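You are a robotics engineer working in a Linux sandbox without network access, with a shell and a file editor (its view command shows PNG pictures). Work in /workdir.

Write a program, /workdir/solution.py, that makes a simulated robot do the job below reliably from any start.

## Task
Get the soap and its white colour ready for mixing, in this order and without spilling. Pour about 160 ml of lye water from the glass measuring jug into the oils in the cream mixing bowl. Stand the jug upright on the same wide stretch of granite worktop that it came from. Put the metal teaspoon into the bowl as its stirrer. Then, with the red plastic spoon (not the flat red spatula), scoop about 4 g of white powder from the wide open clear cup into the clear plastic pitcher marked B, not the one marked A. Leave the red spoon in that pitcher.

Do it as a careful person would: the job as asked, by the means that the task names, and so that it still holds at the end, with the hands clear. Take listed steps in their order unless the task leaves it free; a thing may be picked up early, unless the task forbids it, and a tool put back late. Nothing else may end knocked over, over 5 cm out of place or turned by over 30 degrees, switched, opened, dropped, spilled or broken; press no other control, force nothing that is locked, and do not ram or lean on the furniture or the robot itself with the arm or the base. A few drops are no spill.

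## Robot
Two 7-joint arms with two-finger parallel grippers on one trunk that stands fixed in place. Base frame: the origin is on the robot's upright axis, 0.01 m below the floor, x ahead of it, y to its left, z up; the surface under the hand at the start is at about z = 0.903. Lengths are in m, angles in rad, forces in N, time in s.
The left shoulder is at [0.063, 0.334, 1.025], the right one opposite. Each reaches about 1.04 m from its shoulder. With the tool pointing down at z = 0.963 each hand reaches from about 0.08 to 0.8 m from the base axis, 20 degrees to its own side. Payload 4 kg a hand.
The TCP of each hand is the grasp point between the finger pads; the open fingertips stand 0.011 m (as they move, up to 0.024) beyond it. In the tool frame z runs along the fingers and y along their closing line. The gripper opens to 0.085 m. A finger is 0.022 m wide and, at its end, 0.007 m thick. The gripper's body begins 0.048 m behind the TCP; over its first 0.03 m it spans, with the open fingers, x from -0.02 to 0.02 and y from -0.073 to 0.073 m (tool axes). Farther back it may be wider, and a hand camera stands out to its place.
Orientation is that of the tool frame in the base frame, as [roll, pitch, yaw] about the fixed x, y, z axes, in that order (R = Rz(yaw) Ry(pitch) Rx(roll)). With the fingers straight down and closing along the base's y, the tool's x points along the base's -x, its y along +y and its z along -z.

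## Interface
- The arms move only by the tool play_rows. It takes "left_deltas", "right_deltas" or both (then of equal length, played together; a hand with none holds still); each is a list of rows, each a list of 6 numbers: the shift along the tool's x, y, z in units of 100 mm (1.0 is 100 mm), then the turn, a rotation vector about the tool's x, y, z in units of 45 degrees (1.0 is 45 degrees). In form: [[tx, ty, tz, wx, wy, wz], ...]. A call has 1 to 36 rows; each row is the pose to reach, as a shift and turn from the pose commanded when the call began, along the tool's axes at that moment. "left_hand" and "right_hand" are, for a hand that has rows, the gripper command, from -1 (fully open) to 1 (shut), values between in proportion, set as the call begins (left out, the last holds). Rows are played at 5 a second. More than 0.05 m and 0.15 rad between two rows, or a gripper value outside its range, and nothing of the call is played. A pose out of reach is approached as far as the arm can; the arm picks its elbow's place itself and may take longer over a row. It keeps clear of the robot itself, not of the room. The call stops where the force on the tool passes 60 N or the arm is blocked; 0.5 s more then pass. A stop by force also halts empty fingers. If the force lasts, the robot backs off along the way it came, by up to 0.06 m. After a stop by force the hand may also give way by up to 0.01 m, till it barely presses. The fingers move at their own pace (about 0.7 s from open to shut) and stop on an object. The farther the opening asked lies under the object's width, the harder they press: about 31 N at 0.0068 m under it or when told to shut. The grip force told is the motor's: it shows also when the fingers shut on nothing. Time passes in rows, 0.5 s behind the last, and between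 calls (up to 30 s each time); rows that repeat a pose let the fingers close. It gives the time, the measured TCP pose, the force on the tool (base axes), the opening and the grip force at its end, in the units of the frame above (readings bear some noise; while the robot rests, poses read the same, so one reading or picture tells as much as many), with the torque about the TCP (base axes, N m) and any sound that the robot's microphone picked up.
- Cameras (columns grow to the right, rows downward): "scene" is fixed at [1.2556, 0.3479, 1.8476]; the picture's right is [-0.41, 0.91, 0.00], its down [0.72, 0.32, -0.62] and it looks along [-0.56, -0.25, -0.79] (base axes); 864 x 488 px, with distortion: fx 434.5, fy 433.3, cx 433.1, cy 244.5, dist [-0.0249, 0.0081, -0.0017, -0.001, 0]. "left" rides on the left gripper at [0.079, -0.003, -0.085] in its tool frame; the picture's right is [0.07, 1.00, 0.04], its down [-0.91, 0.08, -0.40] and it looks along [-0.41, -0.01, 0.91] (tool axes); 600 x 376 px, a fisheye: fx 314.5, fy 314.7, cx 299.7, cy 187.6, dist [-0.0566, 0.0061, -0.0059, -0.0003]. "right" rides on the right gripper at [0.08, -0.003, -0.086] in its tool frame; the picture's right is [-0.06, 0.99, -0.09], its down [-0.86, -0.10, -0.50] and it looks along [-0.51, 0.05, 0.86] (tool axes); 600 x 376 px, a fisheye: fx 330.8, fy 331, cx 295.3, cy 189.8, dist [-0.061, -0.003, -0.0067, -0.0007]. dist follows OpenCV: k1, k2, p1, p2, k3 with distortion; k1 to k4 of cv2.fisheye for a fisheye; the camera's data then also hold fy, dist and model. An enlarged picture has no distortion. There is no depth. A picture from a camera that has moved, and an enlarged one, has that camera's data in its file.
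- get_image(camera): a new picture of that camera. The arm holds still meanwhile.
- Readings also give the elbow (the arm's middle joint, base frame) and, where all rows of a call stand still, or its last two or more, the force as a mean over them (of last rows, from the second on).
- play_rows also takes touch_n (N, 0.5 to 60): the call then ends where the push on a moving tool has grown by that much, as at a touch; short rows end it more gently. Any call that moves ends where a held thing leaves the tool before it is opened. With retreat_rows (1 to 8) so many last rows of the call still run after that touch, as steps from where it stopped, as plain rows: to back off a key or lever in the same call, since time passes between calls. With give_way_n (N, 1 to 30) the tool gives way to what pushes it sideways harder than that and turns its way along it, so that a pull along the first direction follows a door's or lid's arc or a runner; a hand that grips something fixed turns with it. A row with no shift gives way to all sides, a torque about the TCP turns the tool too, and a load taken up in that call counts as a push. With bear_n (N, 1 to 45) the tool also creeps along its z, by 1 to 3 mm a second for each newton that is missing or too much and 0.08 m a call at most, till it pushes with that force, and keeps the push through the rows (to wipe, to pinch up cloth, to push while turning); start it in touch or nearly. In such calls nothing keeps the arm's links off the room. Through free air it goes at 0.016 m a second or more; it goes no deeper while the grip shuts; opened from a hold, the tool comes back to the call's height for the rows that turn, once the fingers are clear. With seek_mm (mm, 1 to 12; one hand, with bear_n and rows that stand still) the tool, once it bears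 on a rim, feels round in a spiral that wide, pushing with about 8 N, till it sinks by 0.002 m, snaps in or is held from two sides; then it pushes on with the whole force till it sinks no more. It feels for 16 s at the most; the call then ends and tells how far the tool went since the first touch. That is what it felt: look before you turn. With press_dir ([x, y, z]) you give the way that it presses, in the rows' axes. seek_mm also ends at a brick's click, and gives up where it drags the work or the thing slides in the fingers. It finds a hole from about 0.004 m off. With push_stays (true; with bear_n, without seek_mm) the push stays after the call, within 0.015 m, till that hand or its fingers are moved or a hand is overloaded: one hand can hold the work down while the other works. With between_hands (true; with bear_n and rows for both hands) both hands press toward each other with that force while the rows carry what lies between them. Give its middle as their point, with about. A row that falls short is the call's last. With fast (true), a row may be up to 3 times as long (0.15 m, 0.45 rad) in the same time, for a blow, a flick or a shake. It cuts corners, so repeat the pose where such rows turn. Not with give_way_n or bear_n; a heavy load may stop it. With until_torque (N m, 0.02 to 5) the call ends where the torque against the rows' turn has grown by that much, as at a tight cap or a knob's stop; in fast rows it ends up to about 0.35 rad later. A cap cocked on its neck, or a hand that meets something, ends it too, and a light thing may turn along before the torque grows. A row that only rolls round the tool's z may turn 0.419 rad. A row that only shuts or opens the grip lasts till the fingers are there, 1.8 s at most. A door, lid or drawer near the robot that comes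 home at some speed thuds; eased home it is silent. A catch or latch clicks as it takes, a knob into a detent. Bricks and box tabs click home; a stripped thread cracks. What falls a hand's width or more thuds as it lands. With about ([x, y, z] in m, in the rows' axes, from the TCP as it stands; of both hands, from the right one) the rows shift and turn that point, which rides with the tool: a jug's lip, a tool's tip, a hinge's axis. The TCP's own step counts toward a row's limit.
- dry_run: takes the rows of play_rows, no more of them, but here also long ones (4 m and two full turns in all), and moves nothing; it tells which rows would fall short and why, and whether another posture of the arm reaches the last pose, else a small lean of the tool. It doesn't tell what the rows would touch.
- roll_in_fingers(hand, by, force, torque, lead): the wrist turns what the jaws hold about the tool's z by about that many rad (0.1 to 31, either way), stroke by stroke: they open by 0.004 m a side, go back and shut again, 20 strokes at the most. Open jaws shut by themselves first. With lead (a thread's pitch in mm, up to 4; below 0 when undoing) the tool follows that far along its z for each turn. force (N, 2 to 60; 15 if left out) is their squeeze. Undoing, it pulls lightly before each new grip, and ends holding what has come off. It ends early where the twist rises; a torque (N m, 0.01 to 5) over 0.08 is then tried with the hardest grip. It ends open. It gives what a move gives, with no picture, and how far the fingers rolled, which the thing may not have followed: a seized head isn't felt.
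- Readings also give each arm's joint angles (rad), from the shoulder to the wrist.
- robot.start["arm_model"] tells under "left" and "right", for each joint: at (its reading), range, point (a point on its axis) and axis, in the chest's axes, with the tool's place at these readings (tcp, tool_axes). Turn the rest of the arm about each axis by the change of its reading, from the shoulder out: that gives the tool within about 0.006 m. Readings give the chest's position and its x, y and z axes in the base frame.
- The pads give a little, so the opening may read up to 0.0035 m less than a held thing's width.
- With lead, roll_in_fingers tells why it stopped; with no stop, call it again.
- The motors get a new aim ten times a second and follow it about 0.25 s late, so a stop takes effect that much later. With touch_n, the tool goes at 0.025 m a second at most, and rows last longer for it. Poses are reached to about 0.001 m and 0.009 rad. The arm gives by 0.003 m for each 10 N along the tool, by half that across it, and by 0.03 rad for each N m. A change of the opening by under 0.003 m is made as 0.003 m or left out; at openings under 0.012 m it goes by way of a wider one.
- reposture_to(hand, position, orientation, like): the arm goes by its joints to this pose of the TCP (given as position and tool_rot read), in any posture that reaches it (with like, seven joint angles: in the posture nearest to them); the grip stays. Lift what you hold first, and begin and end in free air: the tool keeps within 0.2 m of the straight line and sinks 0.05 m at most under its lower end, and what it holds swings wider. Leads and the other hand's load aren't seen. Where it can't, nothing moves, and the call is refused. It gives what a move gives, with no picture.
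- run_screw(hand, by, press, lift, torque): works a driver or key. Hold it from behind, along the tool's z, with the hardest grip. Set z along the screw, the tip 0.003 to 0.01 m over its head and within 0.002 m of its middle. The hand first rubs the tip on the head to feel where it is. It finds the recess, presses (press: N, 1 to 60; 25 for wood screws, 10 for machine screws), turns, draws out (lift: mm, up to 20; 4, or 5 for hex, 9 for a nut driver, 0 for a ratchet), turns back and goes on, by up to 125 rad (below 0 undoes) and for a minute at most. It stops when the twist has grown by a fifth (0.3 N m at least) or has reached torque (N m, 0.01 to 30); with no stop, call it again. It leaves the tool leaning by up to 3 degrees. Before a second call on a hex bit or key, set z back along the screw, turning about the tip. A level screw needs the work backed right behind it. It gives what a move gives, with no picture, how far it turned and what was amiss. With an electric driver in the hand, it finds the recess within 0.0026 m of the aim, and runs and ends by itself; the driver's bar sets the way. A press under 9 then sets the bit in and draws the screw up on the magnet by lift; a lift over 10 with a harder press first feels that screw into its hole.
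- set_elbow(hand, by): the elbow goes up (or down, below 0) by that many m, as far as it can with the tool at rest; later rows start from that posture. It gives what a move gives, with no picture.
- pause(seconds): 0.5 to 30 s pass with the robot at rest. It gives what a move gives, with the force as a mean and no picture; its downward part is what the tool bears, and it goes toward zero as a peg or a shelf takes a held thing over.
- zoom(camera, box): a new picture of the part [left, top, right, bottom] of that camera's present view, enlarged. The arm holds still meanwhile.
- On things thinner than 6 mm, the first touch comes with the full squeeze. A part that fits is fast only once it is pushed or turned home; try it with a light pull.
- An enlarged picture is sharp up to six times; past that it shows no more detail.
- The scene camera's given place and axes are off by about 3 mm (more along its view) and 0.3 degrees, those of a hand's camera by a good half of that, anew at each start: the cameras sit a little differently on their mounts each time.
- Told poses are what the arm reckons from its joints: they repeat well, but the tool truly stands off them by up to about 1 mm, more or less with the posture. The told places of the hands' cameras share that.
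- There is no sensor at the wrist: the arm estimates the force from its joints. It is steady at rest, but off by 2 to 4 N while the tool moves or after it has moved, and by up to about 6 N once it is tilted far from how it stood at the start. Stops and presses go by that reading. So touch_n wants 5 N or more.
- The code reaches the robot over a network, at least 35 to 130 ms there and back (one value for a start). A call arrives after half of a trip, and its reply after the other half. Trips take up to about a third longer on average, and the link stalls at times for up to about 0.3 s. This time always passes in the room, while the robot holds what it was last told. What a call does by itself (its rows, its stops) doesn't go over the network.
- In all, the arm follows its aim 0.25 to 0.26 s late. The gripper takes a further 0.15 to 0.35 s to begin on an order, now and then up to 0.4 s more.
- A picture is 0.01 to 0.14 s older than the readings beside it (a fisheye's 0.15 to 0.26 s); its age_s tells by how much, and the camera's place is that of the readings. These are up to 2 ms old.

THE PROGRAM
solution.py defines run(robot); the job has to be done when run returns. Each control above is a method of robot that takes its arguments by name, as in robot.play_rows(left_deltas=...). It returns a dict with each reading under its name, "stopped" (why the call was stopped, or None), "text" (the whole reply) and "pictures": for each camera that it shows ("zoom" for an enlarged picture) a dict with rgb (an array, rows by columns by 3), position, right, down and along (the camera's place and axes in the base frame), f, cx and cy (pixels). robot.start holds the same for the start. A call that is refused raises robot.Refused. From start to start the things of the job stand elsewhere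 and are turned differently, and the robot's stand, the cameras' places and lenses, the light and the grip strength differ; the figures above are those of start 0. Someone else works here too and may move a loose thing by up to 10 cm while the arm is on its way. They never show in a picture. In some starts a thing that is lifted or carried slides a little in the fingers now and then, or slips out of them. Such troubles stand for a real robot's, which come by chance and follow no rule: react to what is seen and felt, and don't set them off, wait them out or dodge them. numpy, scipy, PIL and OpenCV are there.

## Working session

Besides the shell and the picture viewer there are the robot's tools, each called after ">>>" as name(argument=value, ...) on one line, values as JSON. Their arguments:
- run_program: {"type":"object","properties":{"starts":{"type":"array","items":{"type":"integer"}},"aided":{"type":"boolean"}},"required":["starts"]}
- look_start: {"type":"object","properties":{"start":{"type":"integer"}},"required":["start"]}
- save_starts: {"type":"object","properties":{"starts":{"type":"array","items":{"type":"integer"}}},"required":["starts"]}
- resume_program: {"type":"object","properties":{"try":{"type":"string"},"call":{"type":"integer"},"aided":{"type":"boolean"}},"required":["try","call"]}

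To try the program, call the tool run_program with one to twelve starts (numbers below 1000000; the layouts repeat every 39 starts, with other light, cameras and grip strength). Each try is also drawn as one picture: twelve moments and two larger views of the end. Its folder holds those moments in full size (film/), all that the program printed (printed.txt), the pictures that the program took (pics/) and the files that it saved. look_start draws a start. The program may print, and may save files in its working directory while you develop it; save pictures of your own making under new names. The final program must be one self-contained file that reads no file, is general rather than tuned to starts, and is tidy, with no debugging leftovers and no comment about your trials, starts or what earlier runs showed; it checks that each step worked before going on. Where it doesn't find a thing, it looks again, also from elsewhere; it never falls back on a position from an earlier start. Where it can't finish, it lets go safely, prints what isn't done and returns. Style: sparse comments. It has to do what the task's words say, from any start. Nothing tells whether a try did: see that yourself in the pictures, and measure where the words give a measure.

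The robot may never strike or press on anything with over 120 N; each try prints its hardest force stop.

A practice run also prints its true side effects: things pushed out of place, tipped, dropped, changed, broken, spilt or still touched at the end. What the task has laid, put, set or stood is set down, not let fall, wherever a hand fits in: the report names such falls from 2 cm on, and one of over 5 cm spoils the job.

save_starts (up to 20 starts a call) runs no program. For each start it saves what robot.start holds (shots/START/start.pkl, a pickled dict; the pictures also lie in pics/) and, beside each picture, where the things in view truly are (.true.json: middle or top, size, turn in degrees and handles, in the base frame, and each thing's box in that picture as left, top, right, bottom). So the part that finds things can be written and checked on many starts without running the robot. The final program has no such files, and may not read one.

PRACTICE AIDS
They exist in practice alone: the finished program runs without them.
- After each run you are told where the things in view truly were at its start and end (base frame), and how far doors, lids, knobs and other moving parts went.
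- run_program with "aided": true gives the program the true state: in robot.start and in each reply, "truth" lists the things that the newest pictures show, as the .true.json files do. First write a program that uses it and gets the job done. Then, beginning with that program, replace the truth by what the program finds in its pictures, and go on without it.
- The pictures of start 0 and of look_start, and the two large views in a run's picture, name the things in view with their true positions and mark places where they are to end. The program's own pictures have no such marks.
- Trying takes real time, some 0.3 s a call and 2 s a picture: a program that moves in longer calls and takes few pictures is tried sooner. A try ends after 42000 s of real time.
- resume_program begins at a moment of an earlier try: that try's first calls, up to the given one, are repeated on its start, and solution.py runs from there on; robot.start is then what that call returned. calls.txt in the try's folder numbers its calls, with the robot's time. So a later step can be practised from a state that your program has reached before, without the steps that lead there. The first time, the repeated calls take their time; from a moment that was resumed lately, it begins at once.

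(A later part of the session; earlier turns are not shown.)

```bash
cd /workdir && cat src/06_worktop.py src/07_things.py
```

```text
# ---------------------------------------------------------------- the worktop

AREA = (0.1, -0.66), (0.94, 0.56)


def ridges(rgb, fine=0.7, coarse=3.0):
    """The fine pattern of a picture, with even contrast."""
    light = np.log(grey(rgb) + 25)
    pattern = blur(light, fine) - blur(light, coarse)
    return pattern / np.sqrt(blur(pattern ** 2, 2 * coarse) + 0.03 ** 2)


def grain(view, points, fine=0.8, coarse=3.0, sharp=True):
    rgb, detail = view.sample(points, sharp)
    return ridges(rgb, fine, coarse) * shrink(detail > 0, 1)


def calibrate(views):
    """Finds the worktop's height, and corrects the cameras' places so that its pattern agrees in all views."""
    grid = Grid(*AREA, 0.004)
    heights = np.arange(0.84, 0.97, 0.003)
    top = max(heights, key=lambda z: (sum(grain(view, grid.at(z), sharp=False) for view in views) ** 2).sum())

    cameras = list(views[0].mounts)
    spread = np.concatenate([[0.01]] + [np.repeat([0.0015, 0.003], 3) * (1 + (c == "scene")) for c in cameras]
                            + [np.repeat([0.0005, 0.001], 3)] * len(views))

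    def effects(k, point):
        ray, axes = point - views[k].eye, views[k].pose[:3, :3]
        slope = ray[:2, None] / ray[2]
        row = np.zeros((2, len(spread)))
        row[:, :1] = slope
        for slot in (cameras.index(views[k].camera), len(cameras) + k):
            row[:, 1 + 6 * slot:7 + 6 * slot] = np.c_[np.eye(2), -slope] @ np.c_[axes, np.cross(axes.T, ray).T]
        return row * spread

    grid, half, reach = Grid(*AREA, 0.0015), 18, 11
    points = grid.at(top)
    patterns = [grain(view, points, 1.0, 5.0) for view in views]
    rows, offsets = [], []
    for i in range(half + reach, grid.shape[0] - half - reach, 2 * half):
        for j in range(half + reach, grid.shape[1] - half - reach, 2 * half):
            wide = [p[i - half - reach:i + half + reach, j - half - reach:j + half + reach] for p in patterns]
            near = sorted((k for k in range(len(views)) if wide[k].all()),
                          key=lambda k: np.linalg.norm(views[k].eye - points[i, j]))
            for k in near[1:]:
                match = cv2.matchTemplate(wide[k], wide[near[0]][reach:-reach, reach:-reach], cv2.TM_CCOEFF_NORMED)
                if match.max() > 0.75:
                    rows.append(effects(near[0], points[i, j]) - effects(k, points[i, j]))
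                    offsets.append((summit(match) - reach) * grid.cell)
    if len(rows) < 30:
        raise Trouble("the worktop was not found")
    rows, offsets = np.vstack(rows), np.concatenate(offsets)
    errors = np.zeros(len(spread))
    for tolerance in np.geomspace(0.01, 0.0004, 10):
        weights = 1 / (1 + ((rows @ errors - offsets) / tolerance) ** 2) ** 2 / 0.0004 ** 2
        errors = np.linalg.solve(rows.T * weights @ rows + np.eye(len(spread)), rows.T * weights @ offsets)
    errors *= spread
    for error, target in zip(errors[1:].reshape(-1, 6), list(views[0].mounts.values()) + [v.error for v in views]):
        target += error
    return top + errors[0]


# ---------------------------------------------------------------- finding things

def redness(rgb):
    """From -1 for what is not red to 1 for what is."""
    return np.clip(((rgb[..., 0] - np.maximum(rgb[..., 1], rgb[..., 2])) / (rgb[..., 0] + 20) - 0.375) * 8, -1, 1)


def red_depth(rgb):
    """About 1 within what is red, and ever less away from it."""
    red = np.uint8(redness(rgb) > -0.5)
    inside, outside = (cv2.distanceTransform(mask, cv2.DIST_L2, 5) for mask in (red, 1 - red))
    return blur(1 / (1 + outside / 4) + np.minimum(inside, 2) / 20, 0.7)


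def edges(rgb):
    """The way that sharp edges run, as the cosine and sine of twice their normal's angle."""
    light = np.log(rgb + 15)
    light -= blur(light, 2.0)
    dx, dy = (cv2.Scharr(light, -1, *order, scale=1 / 32) for order in ((0, 1), (1, 0)))
    xx, yy, xy = (blur(grey(product), 0.6) for product in (dx * dx, dy * dy, dx * dy))
    return np.dstack([xx - yy, 2 * xy]) / (xx + yy + 0.03 ** 2)[..., None]


def edges_on_granite(rgb):
    """Edges, without those of red and of black things."""
    dark = np.float32(grey(rgb) < 0.45 * np.percentile(grey(rgb[::4, ::4]), 70))
    return edges(rgb) * (shrink(redness(rgb) < 0, 3) * np.clip(2.7 - 5 * cv2.blur(dark, (41, 41)), 0.3, 1))[..., None]


class Stack:
    """A feature of several views, each laid on a plane; it can be read at any point as the mean over the views."""

    def __init__(self, views, feature, grid, planes):
        self.grid, self.layers = grid, []
        for view, plane in zip(views, planes):
            rgb, detail = view.sample(apply(plane, grid.at(0)))
            weight = cv2.erode(np.minimum(detail, 1.3) ** 2, None)[..., None]
            eye = apply(inverse(plane), view.eye)
            x, y = eye[:2] - grid.low
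            lens = np.array([[0, -eye[2], y], [-eye[2], 0, x], [0, 0, grid.cell]]) @ (shift(-eye) @ inverse(plane))[:3]
            self.layers.append((lens, np.dstack([np.atleast_3d(feature(rgb)) * weight, weight])))

    def at(self, points):
        points = np.float32(points)
        total = sum(cv2.remap(layer, cv2.perspectiveTransform(points, lens), None, cv2.INTER_LINEAR)
                    for lens, layer in self.layers)
        return total[..., :-1] / (total[..., -1:] + 0.4)


class Shape:
    """What a thing looks like. Each part lists marks: x, y, z in mm, a weight and the angle of the outline's normal."""

    def __init__(self, name, feature, parts, least, wall=None, knobs=(), balls=(), sought=None):
        self.name, self.least, self.wall, self.knobs = name, least, wall, knobs
        self.feature, self.sought = feature, sought or feature
        self.balls = np.reshape(balls, (-1, 4))
        self.turns = 1 if wall else 100
        marks = np.vstack(parts)
        self.points, self.normals = marks[:, :3] / 1000, marks[:, 4]
        self.part = np.repeat(np.arange(len(parts)), [len(part) for part in parts])
        self.weight = marks[:, 3] / np.bincount(self.part, np.abs(marks[:, 3]))[self.part]
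        self.reach = np.linalg.norm(self.points[:, :2], axis=1).max()
        self.height = self.points[:, 2].mean()

    def weights(self, yaws):
        angles = 2 * (self.normals + np.asarray(yaws)[..., None])
        channels = [np.cos(angles), np.sin(angles)] if self.feature is edges else [np.ones_like(angles)]
        return np.float32(np.stack(channels, axis=-1) * self.weight[:, None])

    def candidates(self, stack, top, scale, count):
        """The places (x, y, yaw) in the stack's area that look most like the thing."""
        grid = Grid(stack.grid.low, stack.grid.xy[-1, -1], 0.001 if self.turns == 1 else 0.002)
        spacing = 0.001 if self.turns == 1 else 0.005
        levels, level = np.unique(np.round(self.points[:, 2] * scale / spacing), return_inverse=True)
        rim = int(self.reach * scale / grid.cell) + 2
        planes = [np.pad(np.moveaxis(stack.at(grid.at(top + k * spacing)), 2, 0), [(0, 0), (rim, rim), (rim, rim)])
                  for k in levels]
        best, best_yaw = np.full((2, *grid.shape), -9, np.float32)
        for yaw in np.arange(self.turns) * 2 * np.pi / self.turns:
            sums = np.zeros((self.part[-1] + 1, *grid.shape), np.float32)
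            cells = np.round(apply(turn(yaw * Z), self.points * scale)[:, :2] / grid.cell).astype(int) + rim
            for (i, j), part, k, weights in zip(cells, self.part, level, self.weights(yaw)):
                for plane, weight in zip(planes[k], weights):
                    sums[part] += weight * plane[i:i + grid.shape[0], j:j + grid.shape[1]]
            score = sums.mean(axis=0) + sums.min(axis=0)
            best_yaw[score > best] = yaw
            best = np.maximum(best, score)
        peaks = best == cv2.dilate(best, np.ones((21, 21), np.uint8))
        return np.c_[grid.xy[peaks], best_yaw[peaks]][np.argsort(-best[peaks])[:count]]

    def scores(self, stack, poses, scale):
        """How well the thing fits at each of the poses."""
        points = (self.points * np.reshape(scale, (-1, 1, 1))) @ poses[:, :3, :3].transpose(0, 2, 1) + poses[:, None, :3, 3]
        marks = (stack.at(points) * self.weights(np.arctan2(poses[:, 1, 0], poses[:, 0, 0]))).sum(axis=2)
        sums = marks @ np.eye(self.part[-1] + 1)[self.part]
        return (sums.mean(axis=1) + sums.min(axis=1)) / 2

    def fit(self, stack, trial, loose):
        """The best fit near a trial: x, y, yaw, z and scale, of which the last two change only if loose."""
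        steps = np.array(np.meshgrid(*[[0, -1, 1]] * 3, *[[0, -1, 1] if loose else [0]] * 2)).reshape(5, -1).T
        sweep = np.outer(rad(np.arange(0, 360, 2)), np.eye(5)[2])
        for size in (1, 1, 1, 0.6, 0.6, 0.3, 0.3, 0.15, 0.07):
            trials = trial + steps * size * [0.0012, 0.0012, 0 if self.wall and not self.knobs else 0.02, 0.001, 0.01]
            if size >= 0.6 and self.knobs:
                trials = np.vstack([trials, trial + sweep])
            poses = np.array([placed((x, y, z), yaw) for x, y, yaw, z, _ in trials])
            scores = self.scores(stack, poses, trials[:, 4])
            trial = trials[np.argmax(scores)]
        return Thing(self, poses[np.argmax(scores)], trial[4], scores.max())

    def find(self, views, top, scale, area=AREA, loose=False):
        """Everything in the area that may be this thing, the likeliest first."""
        stack = Stack(views, self.sought, Grid(*area, 0.001), [shift((top + self.height * scale) * Z)] * len(views))
        things = [self.fit(stack, np.r_[place, top, size], loose)
                  for size in scale * np.array([0.93, 0.965, 1, 1.035, 1.07] if loose else [1])
                  for place in self.candidates(stack, top, size, 2 if loose else 6)]
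        return sorted((thing for thing in things if thing.score > self.least), key=lambda thing: -thing.score)

    def in_hand(self, views, thing, tool):
        """The thing as it sits in the fingers, where it may have slid and turned between the pads."""
        planes = [facing(thing.middle, view.eye) for view in views]
        stack = Stack(views, self.feature, Grid(*around((0, 0), 0.17), 0.001), planes)

        def best(moves, pose):
            poses = tool @ moves @ inverse(tool) @ pose
            drift = np.linalg.norm((poses - thing.pose)[:, :3] @ np.c_[self.points, np.ones(len(self.points))].T, axis=1)
            scores = self.scores(stack, poses, thing.scale) - 5 * drift.mean(axis=1)
            return poses[np.argmax(scores)], scores.max()

        slides = np.array([shift((x, 0, z)) for x, z in itertools.product(np.arange(-0.02, 0.021, 0.002), repeat=2)])
        pose, score = best(np.vstack([slides @ turn(angle * Y) for angle in rad(np.arange(-24, 25, 1.5))]), thing.pose)
        for size in (1, 1, 0.5, 0.5, 0.25):
            steps = np.array(list(itertools.product((0, -size, size), repeat=3)))
            slides = np.array([shift(step * 0.001) for step in steps])
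            pose, score = best(np.vstack([slides @ turn(step * 0.01) for step in steps]), pose)
        return Thing(thing.shape, pose, thing.scale, score)


class Thing:
    """A thing where it was found; its frame stands on the worktop, with x towards its spout or its tip."""

    def __init__(self, shape, pose, scale, score):
        self.shape, self.pose, self.scale, self.score = shape, pose, scale, score

    @property
    def foot(self):
        return self.pose[:3, 3]

    @property
    def middle(self):
        return self.point(0, 0, self.shape.height)

    def point(self, x, y, z):
        return apply(self.pose, np.array([x, y, z]) * self.scale)

    def seen_in(self, views):
        """Whether the views show the thing at this place."""
        shape, planes = self.shape, [shift(self.middle)] * len(views)
        stack = Stack(views, shape.feature, Grid(*around((0, 0), shape.reach + 0.05), 0.001), planes)
        seen = shape.fit(stack, np.r_[self.foot[:2], yaw_of(self.pose), self.foot[2], self.scale], False)
        offset, angle = distance(self.pose, seen.pose)
        return seen.score > 0.1 + 0.2 * shape.least and offset < (0.004 if shape.wall else 0.006) and angle < rad(10)

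    def hull(self):
        if not self.shape.wall:
            return apply(self.pose, self.shape.points * self.scale)
        foot, rim, height, skin = np.array(self.shape.wall) * self.scale
        return self.foot + np.vstack([heading_circle(24) * (foot + skin), heading_circle(24) * (rim + skin) + height * Z])

    def load(self, grasp):
        """Balls that cover the thing, in the frame of a tool that holds it."""
        return np.c_[apply(inverse(grasp), self.shape.balls[:, :3] * self.scale), self.shape.balls[:, 3]]

    def gap(self, points):
        """How far the points are from the wall, the handle and the spout."""
        foot, rim, height, skin = np.array(self.shape.wall) * self.scale
        x, y, z = np.moveaxis(apply(inverse(self.pose), points), -1, 0)
        out = np.hypot(x, y) - foot
        share = np.clip((out * (rim - foot) + z * height) / ((rim - foot) ** 2 + height ** 2), 0, 1)
        knobs = [np.sqrt((x - a) ** 2 + y ** 2 + (z - c) ** 2) - radius for a, c, radius in self.shape.knobs]
        return np.min([np.hypot(out - share * (rim - foot), z - share * height) - skin] + knobs, axis=0)


def rings(*circles, spout=(0.0, 1.0)):
    """Three parts of level circles (z, radius, weight); a spout (length, width in degrees) bulges out of them."""
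    angles = rad(np.arange(-180, 180, 3))
    bulge = spout[0] * np.exp(-(angles / rad(spout[1])) ** 2)
    marks = np.stack([np.c_[(radius + bulge) * np.cos(angles), (radius + bulge) * np.sin(angles),
                            np.tile([z, weight], (len(angles), 1)), angles] for z, radius, weight in circles], axis=1)
    return [part.reshape(-1, 5) for part in np.split(marks, 3)]


def flanks(x, half_width, z, weight=1.0):
    """Marks on both sides of something that lies along x."""
    normals = np.arctan2(1, -np.gradient(half_width, x))
    return np.vstack([np.column_stack(np.broadcast_arrays(x, side * half_width, z, weight, side * normals))
                      for side in (-1, 1)])


def oval(middle, half_length, half_width, z, weight=1.0):
    normals = np.arange(32) * np.pi / 16
    x, y = (unit(heading_circle(32)[:, :2] * [half_length, half_width]) * [half_length, half_width]).T
    return np.column_stack(np.broadcast_arrays(middle + x, y, z, weight, normals))


def teaspoon_parts():
    def handle(x):
        half_width = np.interp(x, [-64, -40, 15], [4.7, 4.2, 2.2])
        z = np.interp(x, [-48, -30, 0, 12], [1.3, 3.7, 10, 11.5])
        return np.vstack([flanks(x, half_width, z), flanks(x, half_width + 6, z, -1)[::2]])

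    return [handle(np.linspace(-64, -24, 12)), handle(np.linspace(-20, 18, 12)), oval(46, 22, 13.8, 9.5)]


def spoon_parts():
    x = np.linspace(-93, 50, 12)
    half_width, z = np.interp(x, [-93, 50], [5.6, 3.2]), np.interp(x, [-93, 50], [3.5, 8])
    ends = np.array([(-100, 0, 3, -3, 0), (-95, 0, 3, 3, 0)])
    return [np.vstack([flanks(x, half_width - 1.5, z), flanks(x, half_width + 2.5, z, -1), ends]),
            np.vstack([oval(76, 19, 12, 9), oval(76, 23, 16, 9, -1)])]


def spoon_body():
    x = np.linspace(-60, 50, 16)
    keel = [(along, 0, z, 2, 0) for along, z in ((64, 3), (70, 1.5), (76, 1), (82, 1.5), (88, 3))]
    return [flanks(x, np.interp(x, [-93, 50], [4.8, 2.4]), np.interp(x, [-93, 50], [2, 7.5])),
            np.vstack([oval(76, 19.8, 12.8, 8.5), keel])]


BOWL = Shape("mixing bowl", ridges, rings((120, 103.5, -1), (120, 107.5, 1), (120, 113.5, 1), (120, 118, -1)), 0.25,
             wall=(0.085, 0.11, 0.116, 0.008))
JUG = Shape("glass jug", ridges, rings((103.5, 56.9, 1), spout=(10.8, 17.3)), 0.6, wall=(0.043, 0.057, 0.102, 0.003),
            knobs=[(0.06, 0.096, 0.011), (-0.075, 0.092, 0.012)] + [(-0.1, z, 0.013) for z in (0.04, 0.06, 0.082)],
            balls=[(0, 0, 0.08, 0.062), (-0.09, 0, 0.07, 0.03)] + [(x, y, 0.03, 0.02) for x, y, _ in heading_circle(5) * 0.03])
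PITCHER = Shape("pitcher B", ridges, rings((137.2, 60, 1), spout=(17.4, 13)), 0.6, wall=(0.046, 0.06, 0.137, 0.002),
                knobs=[(0.068, 0.128, 0.011), (-0.075, 0.125, 0.012)] + [(-0.094, z, 0.014) for z in (0.07, 0.095, 0.12)])
CUP = Shape("powder cup", ridges, rings((0, 34, 0.6), (25, 40.3, 0.5), (63, 43.2, 1), (63, 46, -0.6)), 0.22,
            wall=(0.037, 0.042, 0.076, 0.003))
TEASPOON = Shape("teaspoon", edges, teaspoon_parts(), 0.1, sought=edges_on_granite,
                 balls=[(x, 0, 0.007, 0.01) for x in (-0.06, 0.02, 0.055)])
SPOON = Shape("red spoon", redness, spoon_parts(), 0.35, balls=[(x, 0, 0.007, 0.01) for x in np.linspace(-0.085, 0.085, 6)])
HELD_SPOON = Shape("red spoon", red_depth, spoon_body(), 0.6)

LETTERS = {"A": [(8, 34), (26, 6), (33, 33), (30, 22), (12, 25)],
           "B": [(8, 9), (17, 6), (27, 5), (32, 9), (27, 15), (19, 18), (28, 19), (33, 26), (25, 31), (12, 33), (16, 9)]}


def letter_on(pitcher, views):
    """Reads the label under a pitcher's rim."""
    heights = np.arange(0.132, 0.094, -0.0005)[:, None, None]
    outward = np.array([heading(yaw_of(pitcher.pose) + angle) for angle in rad(np.arange(115, 160, 0.5))])
    points = pitcher.foot + ((0.0464 + 0.1 * heights) * outward + heights * Z) * pitcher.scale
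    label = np.zeros(points.shape[:2], np.float32)
    for view in views:
        rgb, detail = view.sample(points)
        label += np.log(grey(rgb) + 15) * np.min(detail * np.abs((unit(points - view.eye) * outward).sum(axis=2))) ** 2
    likeness = {None: 0.68}
    for letter, stroke in LETTERS.items():
        pattern = cv2.polylines(np.ones((38, 42), np.float32), [np.int32(stroke)], False, 0, 5)
        likeness[letter] = cv2.matchTemplate(label, blur(pattern, 1.5), cv2.TM_CCOEFF_NORMED).max()
    return max(likeness, key=likeness.get)
```

```bash
cd /workdir && cat src/08_world.py src/09_amounts.py
```

```text
# ---------------------------------------------------------------- obstacles

ROOM = Grid((0.0, -0.78), (1.115, 0.8), 0.003)
TALLEST = 0.26


def backdrops(views, top):
    """Where each view shows bare granite (another view has the same pattern there), the black hob, and wood."""
    points = ROOM.at(top)
    lights, slopes, seen = [], [], []
    for view in views:
        rgb, detail = view.sample(points, sharp=False)
        rays = np.float32(points - view.eye)
        lights.append(np.log(blur(rgb, 1.0) + 25))
        slopes.append(rays[..., :2] / rays[..., 2:])
        seen.append(shrink(detail > 0.15, 2))
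    grains = [np.tanh(np.dstack(np.gradient(grey(light))) / 0.05) for light in lights]
    likeness = np.zeros((len(views), *ROOM.shape), np.float32)
    for a, b in itertools.combinations(range(len(views)), 2):
        parallax = slopes[a] - slopes[b]
        length = np.linalg.norm(parallax, axis=2) + 1e-6
        p, q = (np.einsum("ijk,ijk->ij", grains[k], parallax) / length for k in (a, b))
        p, q = p - blur(p, 3), q - blur(q, 3)
        match = 2 * blur(p * q, 3) / (blur(p * p + q * q, 3) + 0.004) * (seen[a] & seen[b] & (length > 0.25))
        likeness[[a, b]] = np.maximum(likeness[[a, b]], match)
    masks = []
    for light, layer, known in zip(lights, likeness, seen):
        sure = shrink(layer > 0.75, 3)
        known = known & (sure.sum() > 200)
        light = light - (np.median(light[sure], axis=0) if known.any() else 0)
        tint, shade = np.ptp(light, axis=2), grey(light)
        smooth = patches((cv2.dilate(np.abs(cv2.Laplacian(shade, -1)), None) < 0.008) & (shade > 0), 100)
        plain = known & (tint < 0.15) & shrink(~smooth, 5)
        black = cv2.medianBlur(np.uint8(known & (shade < -0.6) & (tint < 0.25)), 15)
        red, green = (light[..., :2] - light[..., 2:]).transpose(2, 0, 1)
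        tan = known & (green > 0.15) & (red > 1.2 * green) & (red < np.minimum(2 * green, 0.65))
        masks.append([shrink(ndimage.binary_propagation(sure & plain, mask=(layer > 0.6) & plain), 1),
                      patches(shrink(black, 2), 2500), patches(tan, 700)])
    return np.swapaxes(masks, 0, 1)


def carve(views, top, things):
    """Heights of what stands on the worktop besides the things: space is free where a camera saw through it."""
    granite, hob, wood = backdrops(views, top)
    slab = np.uint8(patches(granite.any(axis=0), 3000))
    cv2.fillConvexPoly(slab, np.int32(cv2.boxPoints(cv2.minAreaRect(cv2.findNonZero(slab)))), 1)
    bare = granite | (hob & (hob.sum(axis=0) > 1) & (slab > 0))
    feet = np.uint8(shrink(slab, 6) & ~bare.any(axis=0))
    for thing in things:
        outline = cv2.convexHull(np.int32((thing.hull()[:, 1::-1] - ROOM.low[::-1]) / ROOM.cell))
        cv2.fillConvexPoly(feet, outline, 0)
        cv2.polylines(feet, [outline], True, 0, 11)
    feet = ndimage.binary_opening(feet, iterations=4)
    standing = ndimage.binary_propagation(feet & shrink(slab, 17), mask=feet)
    heights = np.zeros(ROOM.shape, np.float32)
    for z in np.arange(0, TALLEST, 0.005):
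        for view, mask in zip(views, bare | wood if z > 0.095 else bare):
            spread = (view.eye[2] - top) / (view.eye[2] - top - z)
            under = (view.eye[:2] - ROOM.low)[::-1] / ROOM.cell
            standing &= cv2.warpAffine(np.uint8(mask), np.c_[np.eye(2) * spread, under * (1 - spread)],
                                       ROOM.shape[::-1], flags=cv2.WARP_INVERSE_MAP | cv2.INTER_NEAREST) == 0
        heights[standing] = z + 0.005
    return cv2.morphologyEx(heights, cv2.MORPH_CLOSE, np.ones((5, 5), np.uint8))


class World:
    """What the arms have to keep clear of: the worktop, the things of the job and all other things."""

    def __init__(self):
        self.top, self.things = 0.92, {}
        self.furnish(np.float32(ROOM.xy[..., 0] > 0.1) * TALLEST)

    def furnish(self, heights):
        self.heights, self.share = heights, None
        self.measure(1.0)

    def measure(self, share):
        """Distances to the other things, taken at a share of the heights that they may have."""
        if share != self.share:
            coarse = cv2.dilate(self.heights, None)[::3, ::3, None] * share
            self.field = np.float32(ndimage.distance_transform_edt(np.arange(50) * 0.009 >= coarse) - 0.5) * 0.009
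            self.share = share

    def clearance(self, centres, radii, skip=(), trust=1.0):
        """Gaps of balls; those to what is exactly known count trust times over."""
        cells = np.moveaxis(centres - [*ROOM.low, self.top], -1, 0) / 0.009
        others = ndimage.map_coordinates(self.field, cells, order=1, mode="nearest")
        known = [centres[..., 2] - self.top]
        known += [thing.gap(centres) for shape, thing in self.things.items() if shape.wall and shape not in skip]
        return np.minimum(others - radii, (np.min(known, axis=0) - radii) * trust)


# ---------------------------------------------------------------- amounts

def lye_in(jug, views):
    """Millilitres in the jug, from the height of the dark bluish edge that the lye makes on its far wall."""
    heights = np.arange(0.012, 0.085, 0.00025)
    radii = (0.0407 + 0.148 * heights)[:, None, None]
    evidence = np.zeros(len(heights))
    for view in views:
        away = jug.foot - view.eye
        arc = np.array([heading(np.arctan2(away[1], away[0]) + angle) for angle in rad(np.arange(-60, 60))])
        rgb, detail = view.sample(jug.foot + (radii * arc + heights[:, None, None] * Z) * jug.scale)
        tone = np.log(blur(rgb, 2.0) + 15) @ np.float32([2.5, -1, -1])
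        sharpness = np.minimum(detail * np.linalg.norm(unit(away)[:2]), 1.5)
        evidence += np.median(np.gradient(tone, axis=0) * sharpness, axis=1)
    if evidence.max() < 0.005:
        raise Trouble("the level of the lye was not seen")
    marks = [0.006, 0.0131, 0.0216, 0.036, 0.0503, 0.0624, 0.0744, 0.086]
    return np.interp(heights[np.argmax(evidence)], marks, [0, 50, 100, 200, 300, 400, 500, 600]) * jug.scale ** 3


def heap_cover(hollow, empty, full):
    """The share of the spoon's hollow that is no longer red from above."""
    grid = Grid(*around((0, 0), 0.02), 0.0004)
    inside = ((grid.xy / (0.0185, 0.0115)) ** 2).sum(axis=2) < 1
    before, after = (np.sum(redness(view.sample(apply(hollow, grid.at(0)))[0])[inside] > -0.9) for view in (empty, full))
    if before < 0.6 * inside.sum():
        raise Trouble("the red spoon's hollow was not seen")
    return max(1 - after / before, 0)


def heap_profile(hollow, empty, full):
    """Heights in mm across the heap, up to which it hides what was behind the empty spoon."""
    up, across = np.mgrid[-0.008:0.042:0.0004, -0.038:0.038:0.0004][..., None]
    points = apply(hollow, up * Z + across * unit(np.cross(Z, apply(inverse(hollow), full.eye))))
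    before, after = (np.log(blur(view.sample(points)[0], 1.0) + 20) for view in (empty, full))
    after = after[25:-25, 25:-25]
    behind = min((before[i:i + after.shape[0], j:j + after.shape[1]] for i, j in np.ndindex(51, 51)),
                 key=lambda part: np.minimum(np.abs(after - part - np.median((after - part)[::5, ::5], axis=(0, 1))), 0.08).sum())
    after = after - np.median(after - behind, axis=(0, 1))
    change = np.maximum(after - cv2.dilate(behind, None), cv2.erode(behind, None) - after).max(axis=2)
    evidence = np.cumsum(np.clip(change / 0.03 - 1, -0.7, 1), axis=0)
    steps = ndimage.median_filter(np.argmax(evidence, axis=0), 7)
    return (2 + 0.4 * steps) * (steps > 0)


def powder_on(spoon, empty, full):
    """Grams on the spoon, from views of it from the side and from above."""
    hollow = spoon.pose @ shift(np.array([0.076, 0, 0.009]) * spoon.scale)
    cover, heights = heap_cover(hollow, empty[1], full[1]), heap_profile(hollow, empty[0], full[0])
    return 5.4 * cover ** 1.8
```

```bash
cd /workdir && cat src/10_arm.py
```

```text
# ---------------------------------------------------------------- arms

class Chain:
    """Kinematics of one arm; every method takes a batch of postures or poses."""

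    def __init__(self, model, chest):
        self.low, self.high = np.array(model["range"]).T
        back, points, axes = chest, [], []
        for point, axis, angle in zip(model["point"], model["axis"], model["at"]):
            points.append(apply(back, point))
            axes.append(back[:3, :3] @ unit(axis))
            back = back @ turn(-angle * unit(axis), np.array(point))
        self.points, self.axes = np.array(points), np.array(axes)
        tool_axes = Rotation.from_matrix(np.array(model["tool_axes"]).T).as_matrix()
        self.tool = back @ frame(tool_axes, model["tcp"])
        self.shoulder = self.points[1]
        self.skews = np.array([np.cross(np.eye(3), axis) for axis in self.axes])

    def forward(self, q):
        """Tool poses, joint points and joint axes."""
        pose = np.tile(np.eye(4), (len(q), 1, 1))
        points, axes = np.empty((2, len(q), 7, 3))
        sin, cos = np.sin(q)[..., None, None], np.cos(q)[..., None, None]
        step = pose.copy()
        for j, (point, axis, skew) in enumerate(zip(self.points, self.axes, self.skews)):
            points[:, j] = pose[:, :3, :3] @ point + pose[:, :3, 3]
            axes[:, j] = pose[:, :3, :3] @ axis
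            step[:, :3, :3] = np.eye(3) + sin[:, j] * skew + (1 - cos[:, j]) * (skew @ skew)
            step[:, :3, 3] = point - step[:, :3, :3] @ point
            pose = pose @ step
        return pose @ self.tool, points, axes

    def solve(self, q, goals, rounds=3):
        """The postures nearest to q that reach the goals, and by how much they miss."""
        for i in range(rounds + 1):
            poses, points, axes = self.forward(q)
            twist = Rotation.from_matrix(goals[:, :3, :3] @ poses[:, :3, :3].transpose(0, 2, 1)).as_rotvec()
            error = np.hstack([goals[:, :3, 3] - poses[:, :3, 3], 0.3 * twist])
            if i == rounds:
                return q, np.linalg.norm(error, axis=1)
            jac = np.concatenate([np.cross(axes, poses[:, None, :3, 3] - points), 0.3 * axes], axis=2)
            step = jac @ np.linalg.solve(jac.transpose(0, 2, 1) @ jac + 2e-4 * np.eye(6), error[..., None])
            q = q + np.clip(step[..., 0], -0.4, 0.4)

    def postures(self, goals, swivel, flip):
        """Postures for the goals with the elbow swung out of the upright plane by swivel."""
        upper, fore = np.diff(self.points[[1, 3, 5], 2])
        reach = goals[:, :3, 3] - goals[:, :3, 2] * (self.tool[2, 3] - self.points[5, 2]) - self.shoulder
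        length = np.clip(np.linalg.norm(reach, axis=1), upper - fore + 1e-3, upper + fore - 1e-4)
        along = unit(reach)
        up = unit(Z - along * along[:, 2:])
        up = up * np.cos(swivel)[:, None] + np.cross(along, up) * np.sin(swivel)[:, None]
        lift = np.arccos((upper ** 2 + length ** 2 - fore ** 2) / (2 * upper * length))[:, None]
        bend = np.arccos((length ** 2 - upper ** 2 - fore ** 2) / (2 * upper * fore))
        link, hinge = along * np.cos(lift) + up * np.sin(lift), np.cross(up, along)
        base = np.stack([np.cross(hinge, link), hinge, link], axis=2)

        def angles(m, sign):
            return np.stack([np.arctan2(sign * m[:, 1, 2], sign * m[:, 0, 2]),
                             sign * np.arccos(np.clip(m[:, 2, 2], -1, 1)),
                             np.arctan2(sign * m[:, 2, 1], -sign * m[:, 2, 0])], axis=1)

        elbow = base @ Rotation.from_rotvec(bend[:, None] * Y).as_matrix()
        wrist = elbow.transpose(0, 2, 1) @ goals[:, :3, :3] @ self.tool[:3, :3].T
        q = np.column_stack([angles(base, np.where(base[:, 2, 0] > 0, -1, 1)), bend, angles(wrist, flip)])
        return self.solve(q * np.sign(self.axes.sum(axis=1)), goals)

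    def slack(self, q):
        """How far the postures keep from joint ends and from the stretched arm."""
        room = np.minimum(q - self.low, self.high - q)
        room[..., 3] = np.minimum(room[..., 3], q[..., 3] - 0.25)
        return room.min(axis=-1)


def hand_balls(opening):
    """Balls (x, y, z, radius in the tool frame) that cover the wrist, the gripper and its camera."""
    balls = [(0, 0, z, 0.047) for z in (-0.31, -0.25, -0.19, -0.135)]
    balls += [(0, 0, -0.088, 0.04), (0.08, 0, -0.097, 0.032), (-0.05, 0, -0.1, 0.03)]
    for side in (-1, 1):
        balls += [(0.056, side * 0.025, -0.17, 0.03), (0, side * 0.045, -0.068, 0.026),
                  (0, side * (opening / 2 + 0.015), -0.028, 0.02), (0, side * (opening / 2 + 0.003), 0.007, 0.014)]
    return np.array(balls)


def gaps(centres, radii, others, other_radii):
    """Smallest gap between two sets of balls, for each of a batch."""
    squares = ((centres ** 2).sum(-1)[..., None] + (others ** 2).sum(-1)[..., None, :]
               - 2 * centres @ np.swapaxes(others, -1, -2))
    return (np.sqrt(np.maximum(squares, 0)) - radii[:, None] - other_radii).min(axis=(-1, -2))


class Arm:
    """One arm with its gripper and camera."""

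    def __init__(self, link, side):
        self.link, self.side, self.world = link, side, link.world
        start = link.state
        chest = frame(np.array(start["chest axes"]).T, start["chest position"])
        self.chain = Chain(start["arm_model"][side], chest)
        self.camera = inverse(self.pose) @ Picture(start["pictures"][side]).pose
        self.mirror = np.array([1, np.sign(self.chain.shoulder[1]), 1])
        self.other = self.thing = self.grasp = None
        self.random = np.random.default_rng(0)
        mast = [(0, 0, z, 0.04) for z in np.arange(0.9, 1.75, 0.05)]
        feet = [(*self.chain.shoulder * [1, y, 1] - z * Z, 0.06) for y in (-1, 1) for z in (0, 0.06, 0.12)]
        self.trunk = np.array(mast + feet)

    @property
    def pose(self):
        roll, pitch, yaw = self.link.state[self.side + "_tool_rot"]
        return placed(self.link.state[self.side + "_position"], yaw, pitch, roll)

    @property
    def joints(self):
        return np.array(self.link.state[self.side + "_joint angles"])

    @property
    def opening(self):
        return self.link.state[self.side + "_opening"]

    @property
    def load(self):
        return self.thing.load(self.grasp) if self.thing else np.zeros((0, 4))

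    @property
    def held(self):
        return Thing(self.thing.shape, self.pose @ inverse(self.grasp), self.thing.scale, self.thing.score)

    def rows(self, poses):
        here = self.pose
        steps = [difference(here, pose) for pose in poses]
        return {self.side + "_deltas": [np.r_[d * 10, w / rad(45)].tolist() for d, w in steps]}

    def follow(self, poses, step=0.03, swing=0.11, ease=False, **options):
        """Moves through the poses; gives the reason if it was stopped."""
        path = resample([self.pose] + list(poses), step, swing, ease=ease)
        for part in np.array_split(np.arange(len(path)), -(-len(path) // 36)):
            stopped = self.link.call("play_rows", **self.rows([path[i] for i in part]), **options)["stopped"]
            if stopped:
                return stopped
            if np.any(np.array(distance(self.pose, path[part[-1]])) > [0.012, 0.08]):
                raise Trouble(f"the {self.side} arm fell short")
        return None

    def move(self, poses, **options):
        stopped = self.follow(poses, **options)
        if stopped:
            raise Trouble(f"the {self.side} arm was stopped: {stopped}")

    def carry(self, poses, **options):
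        """Moves the held thing through the poses."""
        self.move([pose @ self.grasp for pose in poses], **options)
        self.check_hold()

    def check_hold(self):
        if self.thing and not 0.0015 < self.opening < 0.02:
            name, self.thing = self.thing.shape.name, None
            raise Trouble(f"the {name} is not in the {self.side} hand")

    def take(self, thing, grasp):
        self.grip(0)
        self.thing, self.grasp = thing, grasp
        self.check_hold()

    def release(self, opening, back):
        self.grip(opening)
        self.thing = None
        self.move([self.pose @ shift(-back * Z)], step=0.012)

    def grip(self, opening):
        command = float(np.clip(1 - 2 * opening / 0.085, -1, 1))
        self.link.call("play_rows", **{self.side + "_deltas": [[0.0] * 6] * 6, self.side + "_hand": command})

    def assume(self, q, pose=None):
        """Goes to a nearby posture by the joints or, where the robot refuses that, by rows."""
        line = self.chain.forward(np.linspace(self.joints, q, 8))[0]
        pose = line[-1] if pose is None else pose
        orientation = Rotation.from_matrix(pose[:3, :3]).as_euler("xyz")
        try:
            return self.link.call("reposture_to", hand=self.side, position=pose[:3, 3].tolist(),
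                                  orientation=orientation.tolist(), like=q.tolist())["stopped"]
        except Trouble:
            return self.follow([*line[1:-1], pose])

    def balls(self, q, opening=None, load=None):
        """Centres and radii of balls that cover the arm: five on the upper arm, four on the forearm, then the rest."""
        poses, points, _ = self.chain.forward(q)
        hand = np.concatenate([np.broadcast_to(part, (len(q), *part.shape[-2:])) for part in
                               (hand_balls(opening or self.opening), self.load if load is None else load)], axis=1)
        upper, fore = np.linspace(0.2, 1, 5)[:, None], np.linspace(0.2, 0.8, 4)[:, None]
        centres = np.concatenate([points[:, 1:2] * (1 - upper) + points[:, 3:4] * upper,
                                  points[:, 3:4] * (1 - fore) + points[:, 5:6] * fore,
                                  hand[..., :3] @ poses[:, :3, :3].transpose(0, 2, 1) + poses[:, None, :3, 3]], axis=1)
        return centres, np.r_[[0.058] * 5, [0.052] * 4, hand[0, :, 3]]

    def room(self, q, opening=None, load=None, skip=(), trust=1, alone=False):
        """Clearance of the postures from the things around and from the robot itself."""
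        centres, radii = self.balls(q, opening, load)
        room = self.world.clearance(centres[:, 3:], radii[3:], skip, trust).min(axis=1)
        own = np.minimum(gaps(centres[:, 3:], radii[3:], self.trunk[:, :3], self.trunk[:, 3]),
                         gaps(centres[:, 11:], radii[11:], centres[:, :4], radii[:4]))
        if not alone:
            own = np.minimum(own, gaps(centres, radii, *self.other.balls(self.other.joints[None])) - 0.01)
        return np.minimum(room, own - 0.01)

    def rate(self, routes, loads, steps=24, here=False, **body):
        """For each chain of tool poses: its merit (below 0 if it can't be done) and the posture to begin it in."""
        paths = np.array([[route[0], *resample(route, count=steps)] if len(route) > 1 else route for route in routes])
        if here:
            index, swivel = np.arange(len(paths)), np.zeros(len(paths))
            first = np.tile(self.joints, (len(paths), 1))
        else:
            index, swivel, flip = np.reshape(np.meshgrid(range(len(paths)), [-0.6, 0, 0.6], [1, -1]), (3, -1))
            index = index.astype(int)
            first = self.chain.postures(paths[index, 0], swivel, flip)[0]
        q, live = first.copy(), np.arange(len(first))
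        slack, room = np.full(len(q), 0.4), np.full(len(q), 0.04)
        for goals in paths.transpose(1, 0, 2, 3):
            if len(live):
                q[live], miss = self.chain.solve(q[live], goals[index[live]])
                slack[live] = np.minimum(slack[live], np.where(miss < 0.003, self.chain.slack(q[live]), -1))
                live = live[slack[live] > 0.03]
            if len(live):
                room[live] = np.minimum(room[live], self.room(q[live], load=loads[index[live]], **body))
                live = live[room[live] > 0]
        score = np.sqrt(slack[live] / 0.4) * np.sqrt(room[live] / 0.04) * (1 - 0.25 * np.abs(swivel[live]))
        score *= 1 - 0.015 * np.abs(first[live] - self.joints).sum(axis=1)
        merit, postures = np.full(len(paths), -1.0), np.zeros((len(paths), 7))
        for k in np.argsort(score):
            merit[index[live[k]]], postures[index[live[k]]] = score[k], first[live[k]]
        return merit, postures

    def withdraw(self):
        """Backs out of a tight place, step by step the way that gains the most room."""
        if self.opening < 0.0015 or (self.opening < 0.012 and not self.thing):
            self.thing = None
            self.grip(0.028)
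        for _ in range(6):
            if self.room(self.joints[None])[0] > 0.02:
                return
            poses = np.array([shift(0.03 * unit(Z - share * (Z + self.pose[:3, 2]))) @ self.pose for share in (1, 0.5, 0)])
            q, miss = self.chain.solve(np.tile(self.joints, (3, 1)), poses)
            room = np.where((miss < 0.002) & (self.chain.slack(q) > 0.02), self.room(q), -1)
            if room.max() == -1:
                return
            self.follow([poses[np.argmax(room)]], step=0.015)

    def way_to(self, goal):
        """Postures that lead to the goal through free space (two random trees that grow together)."""
        start = self.joints
        ends = np.minimum(self.room(np.array([start, goal])) - 0.004, 0.03)

        def free_until(a, b):
            line = np.linspace(a, b, int(np.abs(b - a).max() / 0.04) + 2)
            need = np.minimum(ends[0] + 0.1 * np.abs(line - start).max(axis=1),
                              ends[1] + 0.1 * np.abs(line - goal).max(axis=1))
            blocked = np.flatnonzero(self.room(line) < np.minimum(need, 0.03))
            return (line[max(blocked[0] - 2, 0)], False) if len(blocked) else (b, True)

        def grow(tree, target):
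            branch = min(tree, key=lambda path: np.abs(path[-1] - target).sum())
            reached, done = free_until(branch[-1], target)
            tree.append(branch + [reached])
            return done

        trees = [[start]], [[goal]]
        for i in range(600):
            if i:
                middle = start + (goal - start) * self.random.choice([0, 0.5, 1])
                target = middle + self.random.normal(0, min(0.3 + 0.01 * i, 1.0), 7)
                grow(trees[i % 2], np.clip(target, self.chain.low + 0.25, self.chain.high - 0.1))
            if grow(trees[1 - i % 2], trees[i % 2][-1][-1]):
                path = trees[0][-1] + trees[1][-1][-2::-1]
                way, k = [start], 0
                while k < len(path) - 1:
                    k = next(j for j in range(len(path) - 1, k, -1) if j == k + 1 or free_until(path[k], path[j])[1])
                    way.append(path[k])
                return way
        raise Trouble(f"the {self.side} arm finds no free way")

    def travel(self, goal, pose=None):
        """Takes the arm to a posture, in short legs so that it keeps to the planned way."""
        way = self.way_to(goal)
        legs = [q for a, b in zip(way, way[1:])
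                for q in np.linspace(a, b, int(np.max(np.abs(b - a) / [0.8, 0.8, 0.8, 0.8, 1, 1, 2])) + 2)[1:]]
        for q in legs:
            stopped = self.assume(q, pose if q is legs[-1] else None)
            if stopped:
                raise Trouble(f"the {self.side} arm did not get through: {stopped}")
        self.check_hold()


def by_merit(plans):
    return sorted((plan for plan in plans if plan.merit > 0), key=lambda plan: -plan.merit)


def ranked(plans, **options):
    """The plans that can be done, best first, each with its merit and its first posture."""
    for arm in {plan.arm for plan in plans}:
        own = [plan for plan in plans if plan.arm is arm]
        loads = np.array([getattr(plan, "load", arm.load) for plan in own])
        for plan, merit, posture in zip(own, *arm.rate([plan.route for plan in own], loads, **options)):
            plan.merit, plan.posture = merit * getattr(plan, "weight", 1), posture
    return by_merit(plans)


def choose(world, aim, planner):
    """The planner's best plan. Heights are overrated where little was seen, so they are cut if nothing else helps."""
    for share in (1.0, 0.8, 0.6):
        world.measure(share)
        plans = planner()
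        if plans:
            return plans[0]
    raise Trouble(f"there is no way to {aim}")


def begin(plan):
    plan.arm.travel(plan.posture, plan.route[0])


class Link:
    """The robot, with its newest readings."""

    def __init__(self, robot):
        self.robot = robot
        self.state = dict(robot.start)
        self.mounts = {camera: np.zeros(6) for camera in ("left", "right", "scene")}
        self.world = World()
        self.left, self.right = self.arms = Arm(self, "left"), Arm(self, "right")
        self.left.other, self.right.other = self.right, self.left

    def call(self, name, **arguments):
        try:
            reply = getattr(self.robot, name)(**arguments)
        except self.robot.Refused as refusal:
            raise Trouble(f"{name} was refused: {refusal}")
        self.state.update(reply)
        return reply

    def view(self, camera, data=None):
        view = View(camera, data or self.call("get_image", camera=camera)["pictures"][camera], self.mounts)
        for arm in self.arms:
            centres, radii = arm.balls(arm.joints[None], load=np.zeros((0, 4)))
            view.hide(centres[0], radii)
        return view

    def zoom(self, view, box):
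        box = [int(edge) for edge in np.clip(box, 0, np.tile(view.whole.size, 2))]
        if min(box[2] - box[0], box[3] - box[1]) > 20:
            view.add(Picture(self.call("zoom", camera=view.camera, box=box)["pictures"]["zoom"]))
```

```bash
cd /workdir && cat src/11_sight.py
```

```text
# ---------------------------------------------------------------- looking

# For the left hand: where its camera is, where it looks and which way it sits on the hand. The last is the resting place.
STATIONS = [((0.30, 0.10), (0.33, 0.10), -100), ((0.50, 0.08), (0.55, 0.40), -100), ((0.62, 0.12), (0.66, 0.10), -60),
            ((0.58, 0.44), (0.56, 0.24), -20), ((0.40, 0.66), (0.46, 0.40), 80), ((0.27, 0.42), (0.31, 0.27), 0)]


class Sight:
    """Finds the things and keeps the world up to date."""

    def __init__(self, link):
        self.link, self.world, self.things = link, link.world, link.world.things
        self.rests, self.doubted = {}, {}

    def outlooks(self, arms, eyes, target, dip=0.0):
        """Plans that point a hand's camera at the target; dip lifts the target clear of the fingers in the picture."""
        return [Plan(arm=arm, route=[facing(eye, target) @ turn(roll * Z) @ turn(-dip * X) @ inverse(arm.camera)])
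                for arm in arms for eye in eyes for roll in rad(np.arange(0, 360, 30))]

    def station(self, arm, eye, target, side):
        eyes = [np.r_[eye, z] * arm.mirror for z in (1.38, 1.42)]
        plans = self.outlooks([arm], eyes, np.r_[target, 0.9] * arm.mirror)
        for plan in plans:
            plan.weight = np.exp(4 * plan.route[0][:3, 0] @ (heading(rad(side)) * arm.mirror) - 5 * plan.route[0][2, 3])
        begin(choose(self.world, "look over the worktop", lambda: ranked(plans)))

    def rest(self, *arms):
        for arm in arms or self.link.arms:
            if np.abs(arm.joints - self.rests.get(arm, 9)).max() > 0.05:
                self.station(arm, *STATIONS[-1])
                self.rests[arm] = arm.joints

    def sweep(self):
        """Views of the whole worktop from the fixed camera and from both hands."""
        link = self.link
        self.rest()
        views = [link.view("scene")]
        corners = views[0].project(np.array(list(itertools.product((0.12, 0.88), (-0.58, 0.48), (0.9, 1.03)))))
        low, high = np.clip([corners.min(axis=0), corners.max(axis=0)], 0, views[0].whole.size)
        size = views[0].whole.size * 0.0008 * views[0].whole.focal / np.linalg.norm(views[0].eye - (0.45, 0, 0.9))
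        counts = np.ceil((high - low - size) / (0.97 * size)).astype(int).clip(0) + 1
        for corner in itertools.product(*map(np.linspace, low, high - size, counts)):
            link.zoom(views[0], np.r_[corner, corner + size])
        for arm in link.arms:
            for station in STATIONS:
                self.station(arm, *station)
                views.append(link.view(arm.side))
                for box in ((30, 0, 310, 280), (290, 0, 570, 280)):
                    link.zoom(views[-1], box)
            self.rests[arm] = arm.joints
        return views

    def search(self, shape, views, area=AREA):
        others = [thing for thing in self.things.values() if thing.shape in (BOWL, CUP) and thing.shape is not shape]
        if not shape.wall:
            views = [view.without(others) for view in views]
        found = shape.find(views, self.world.top, self.things[BOWL].scale, area)
        return [thing for thing in found if all(np.linalg.norm(thing.foot - other.foot) > 0.05 for other in
                                                self.things.values() if other.shape.wall and other.shape is not shape)]

    def survey(self, spoons):
        """Finds the worktop, the vessels, the given spoons and everything that stands in the way."""
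        views = self.sweep()
        bowls = BOWL.find(views, calibrate(views), 1.0, loose=True)
        if not bowls:
            raise Trouble("the mixing bowl was not found")
        self.things.clear()
        self.things[BOWL], self.world.top = bowls[0], bowls[0].foot[2]
        for shape in (PITCHER, JUG, CUP, *(shape for shape in spoons if shape is SPOON)):
            found = [thing for thing in self.search(shape, views) if shape is not PITCHER or letter_on(thing, views) == "B"]
            if found:
                self.things[shape] = found[0]
        self.world.furnish(carve(views, self.world.top, self.things.values()))
        if TEASPOON in spoons:
            self.sort_out(self.search(TEASPOON, views))

    def sort_out(self, teaspoons):
        """Shiny metal is easily mistaken, so whatever may be the teaspoon is looked at closely."""
        for thing in teaspoons:
            thing.score += 2 * np.minimum(self.world.clearance(thing.hull() + 0.05 * Z, 0), 0.03).mean()
        best = 0.15
        for thing in sorted(teaspoons, key=lambda thing: -thing.score):
            for seen in self.search(TEASPOON, self.circle(thing.middle), around(thing.foot, 0.17))[:1]:
                if seen.score > best:
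                    self.things[TEASPOON], best = seen, seen.score
            if best > 0.27:
                return

    def close_up(self, camera, point, half):
        view = self.link.view(camera)
        pixels = half * view.whole.focal[0] / np.linalg.norm(point - view.eye)
        if pixels < 200:
            self.link.zoom(view, np.concatenate(around(view.project(point), pixels)))
        return view

    def glance(self, point, half):
        """Views of a point from all cameras as they stand."""
        return [self.close_up(camera, point, half) for camera in ("left", "right", "scene")]

    def circle(self, point):
        """Views of a point from the fixed camera, and from three sides by a free hand."""
        self.rest()
        views = [self.close_up("scene", point, 0.2)]
        arm = min(self.link.arms, key=lambda arm: (bool(arm.thing), np.linalg.norm(arm.chain.shoulder - point)))
        if arm.opening < 0.08:
            arm.grip(0.085)
        home = np.arctan2(*(arm.chain.shoulder - point)[1::-1])
        for sector in (-110, 0, 110):
            eyes = [np.r_[point[:2], self.world.top + z] + 0.16 * heading(home + rad(sector + angle))
                    for angle in (-25, 0, 25) for z in (0.38, 0.45)]
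            for plan in ranked(self.outlooks([arm], eyes, point, 0.15))[:1]:
                begin(plan)
                views.append(self.close_up(arm.side, point, 0.17))
        return views

    def locate(self, shape):
        """Looks closely where a thing last was; gives the thing as it stands now, and the views."""
        if shape in self.things:
            for _ in range(3):
                last = self.things[shape]
                views = self.circle(last.middle)
                found = self.search(shape, views, around(last.foot, shape.reach + 0.15))
                if not found:
                    break
                self.things[shape] = found[0]
                if np.linalg.norm(found[0].foot - last.foot) < 0.03:
                    return found[0], views
        raise Lost(f"the {shape.name} was not found")

    def confirm(self, shape, views=None):
        """Checks that a thing hasn't been moved. A doubt that a closer look has cleared isn't raised again."""
        thing = self.things[shape]
        if not thing.seen_in(views or self.glance(thing.middle, shape.reach + 0.04)):
            doubted, self.doubted[shape] = self.doubted.get(shape), thing
            if not doubted or np.dot(distance(doubted.pose, thing.pose), (1, 0.05)) > 0.005:
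                raise Trouble(f"the {shape.name} seems to have been moved")
```

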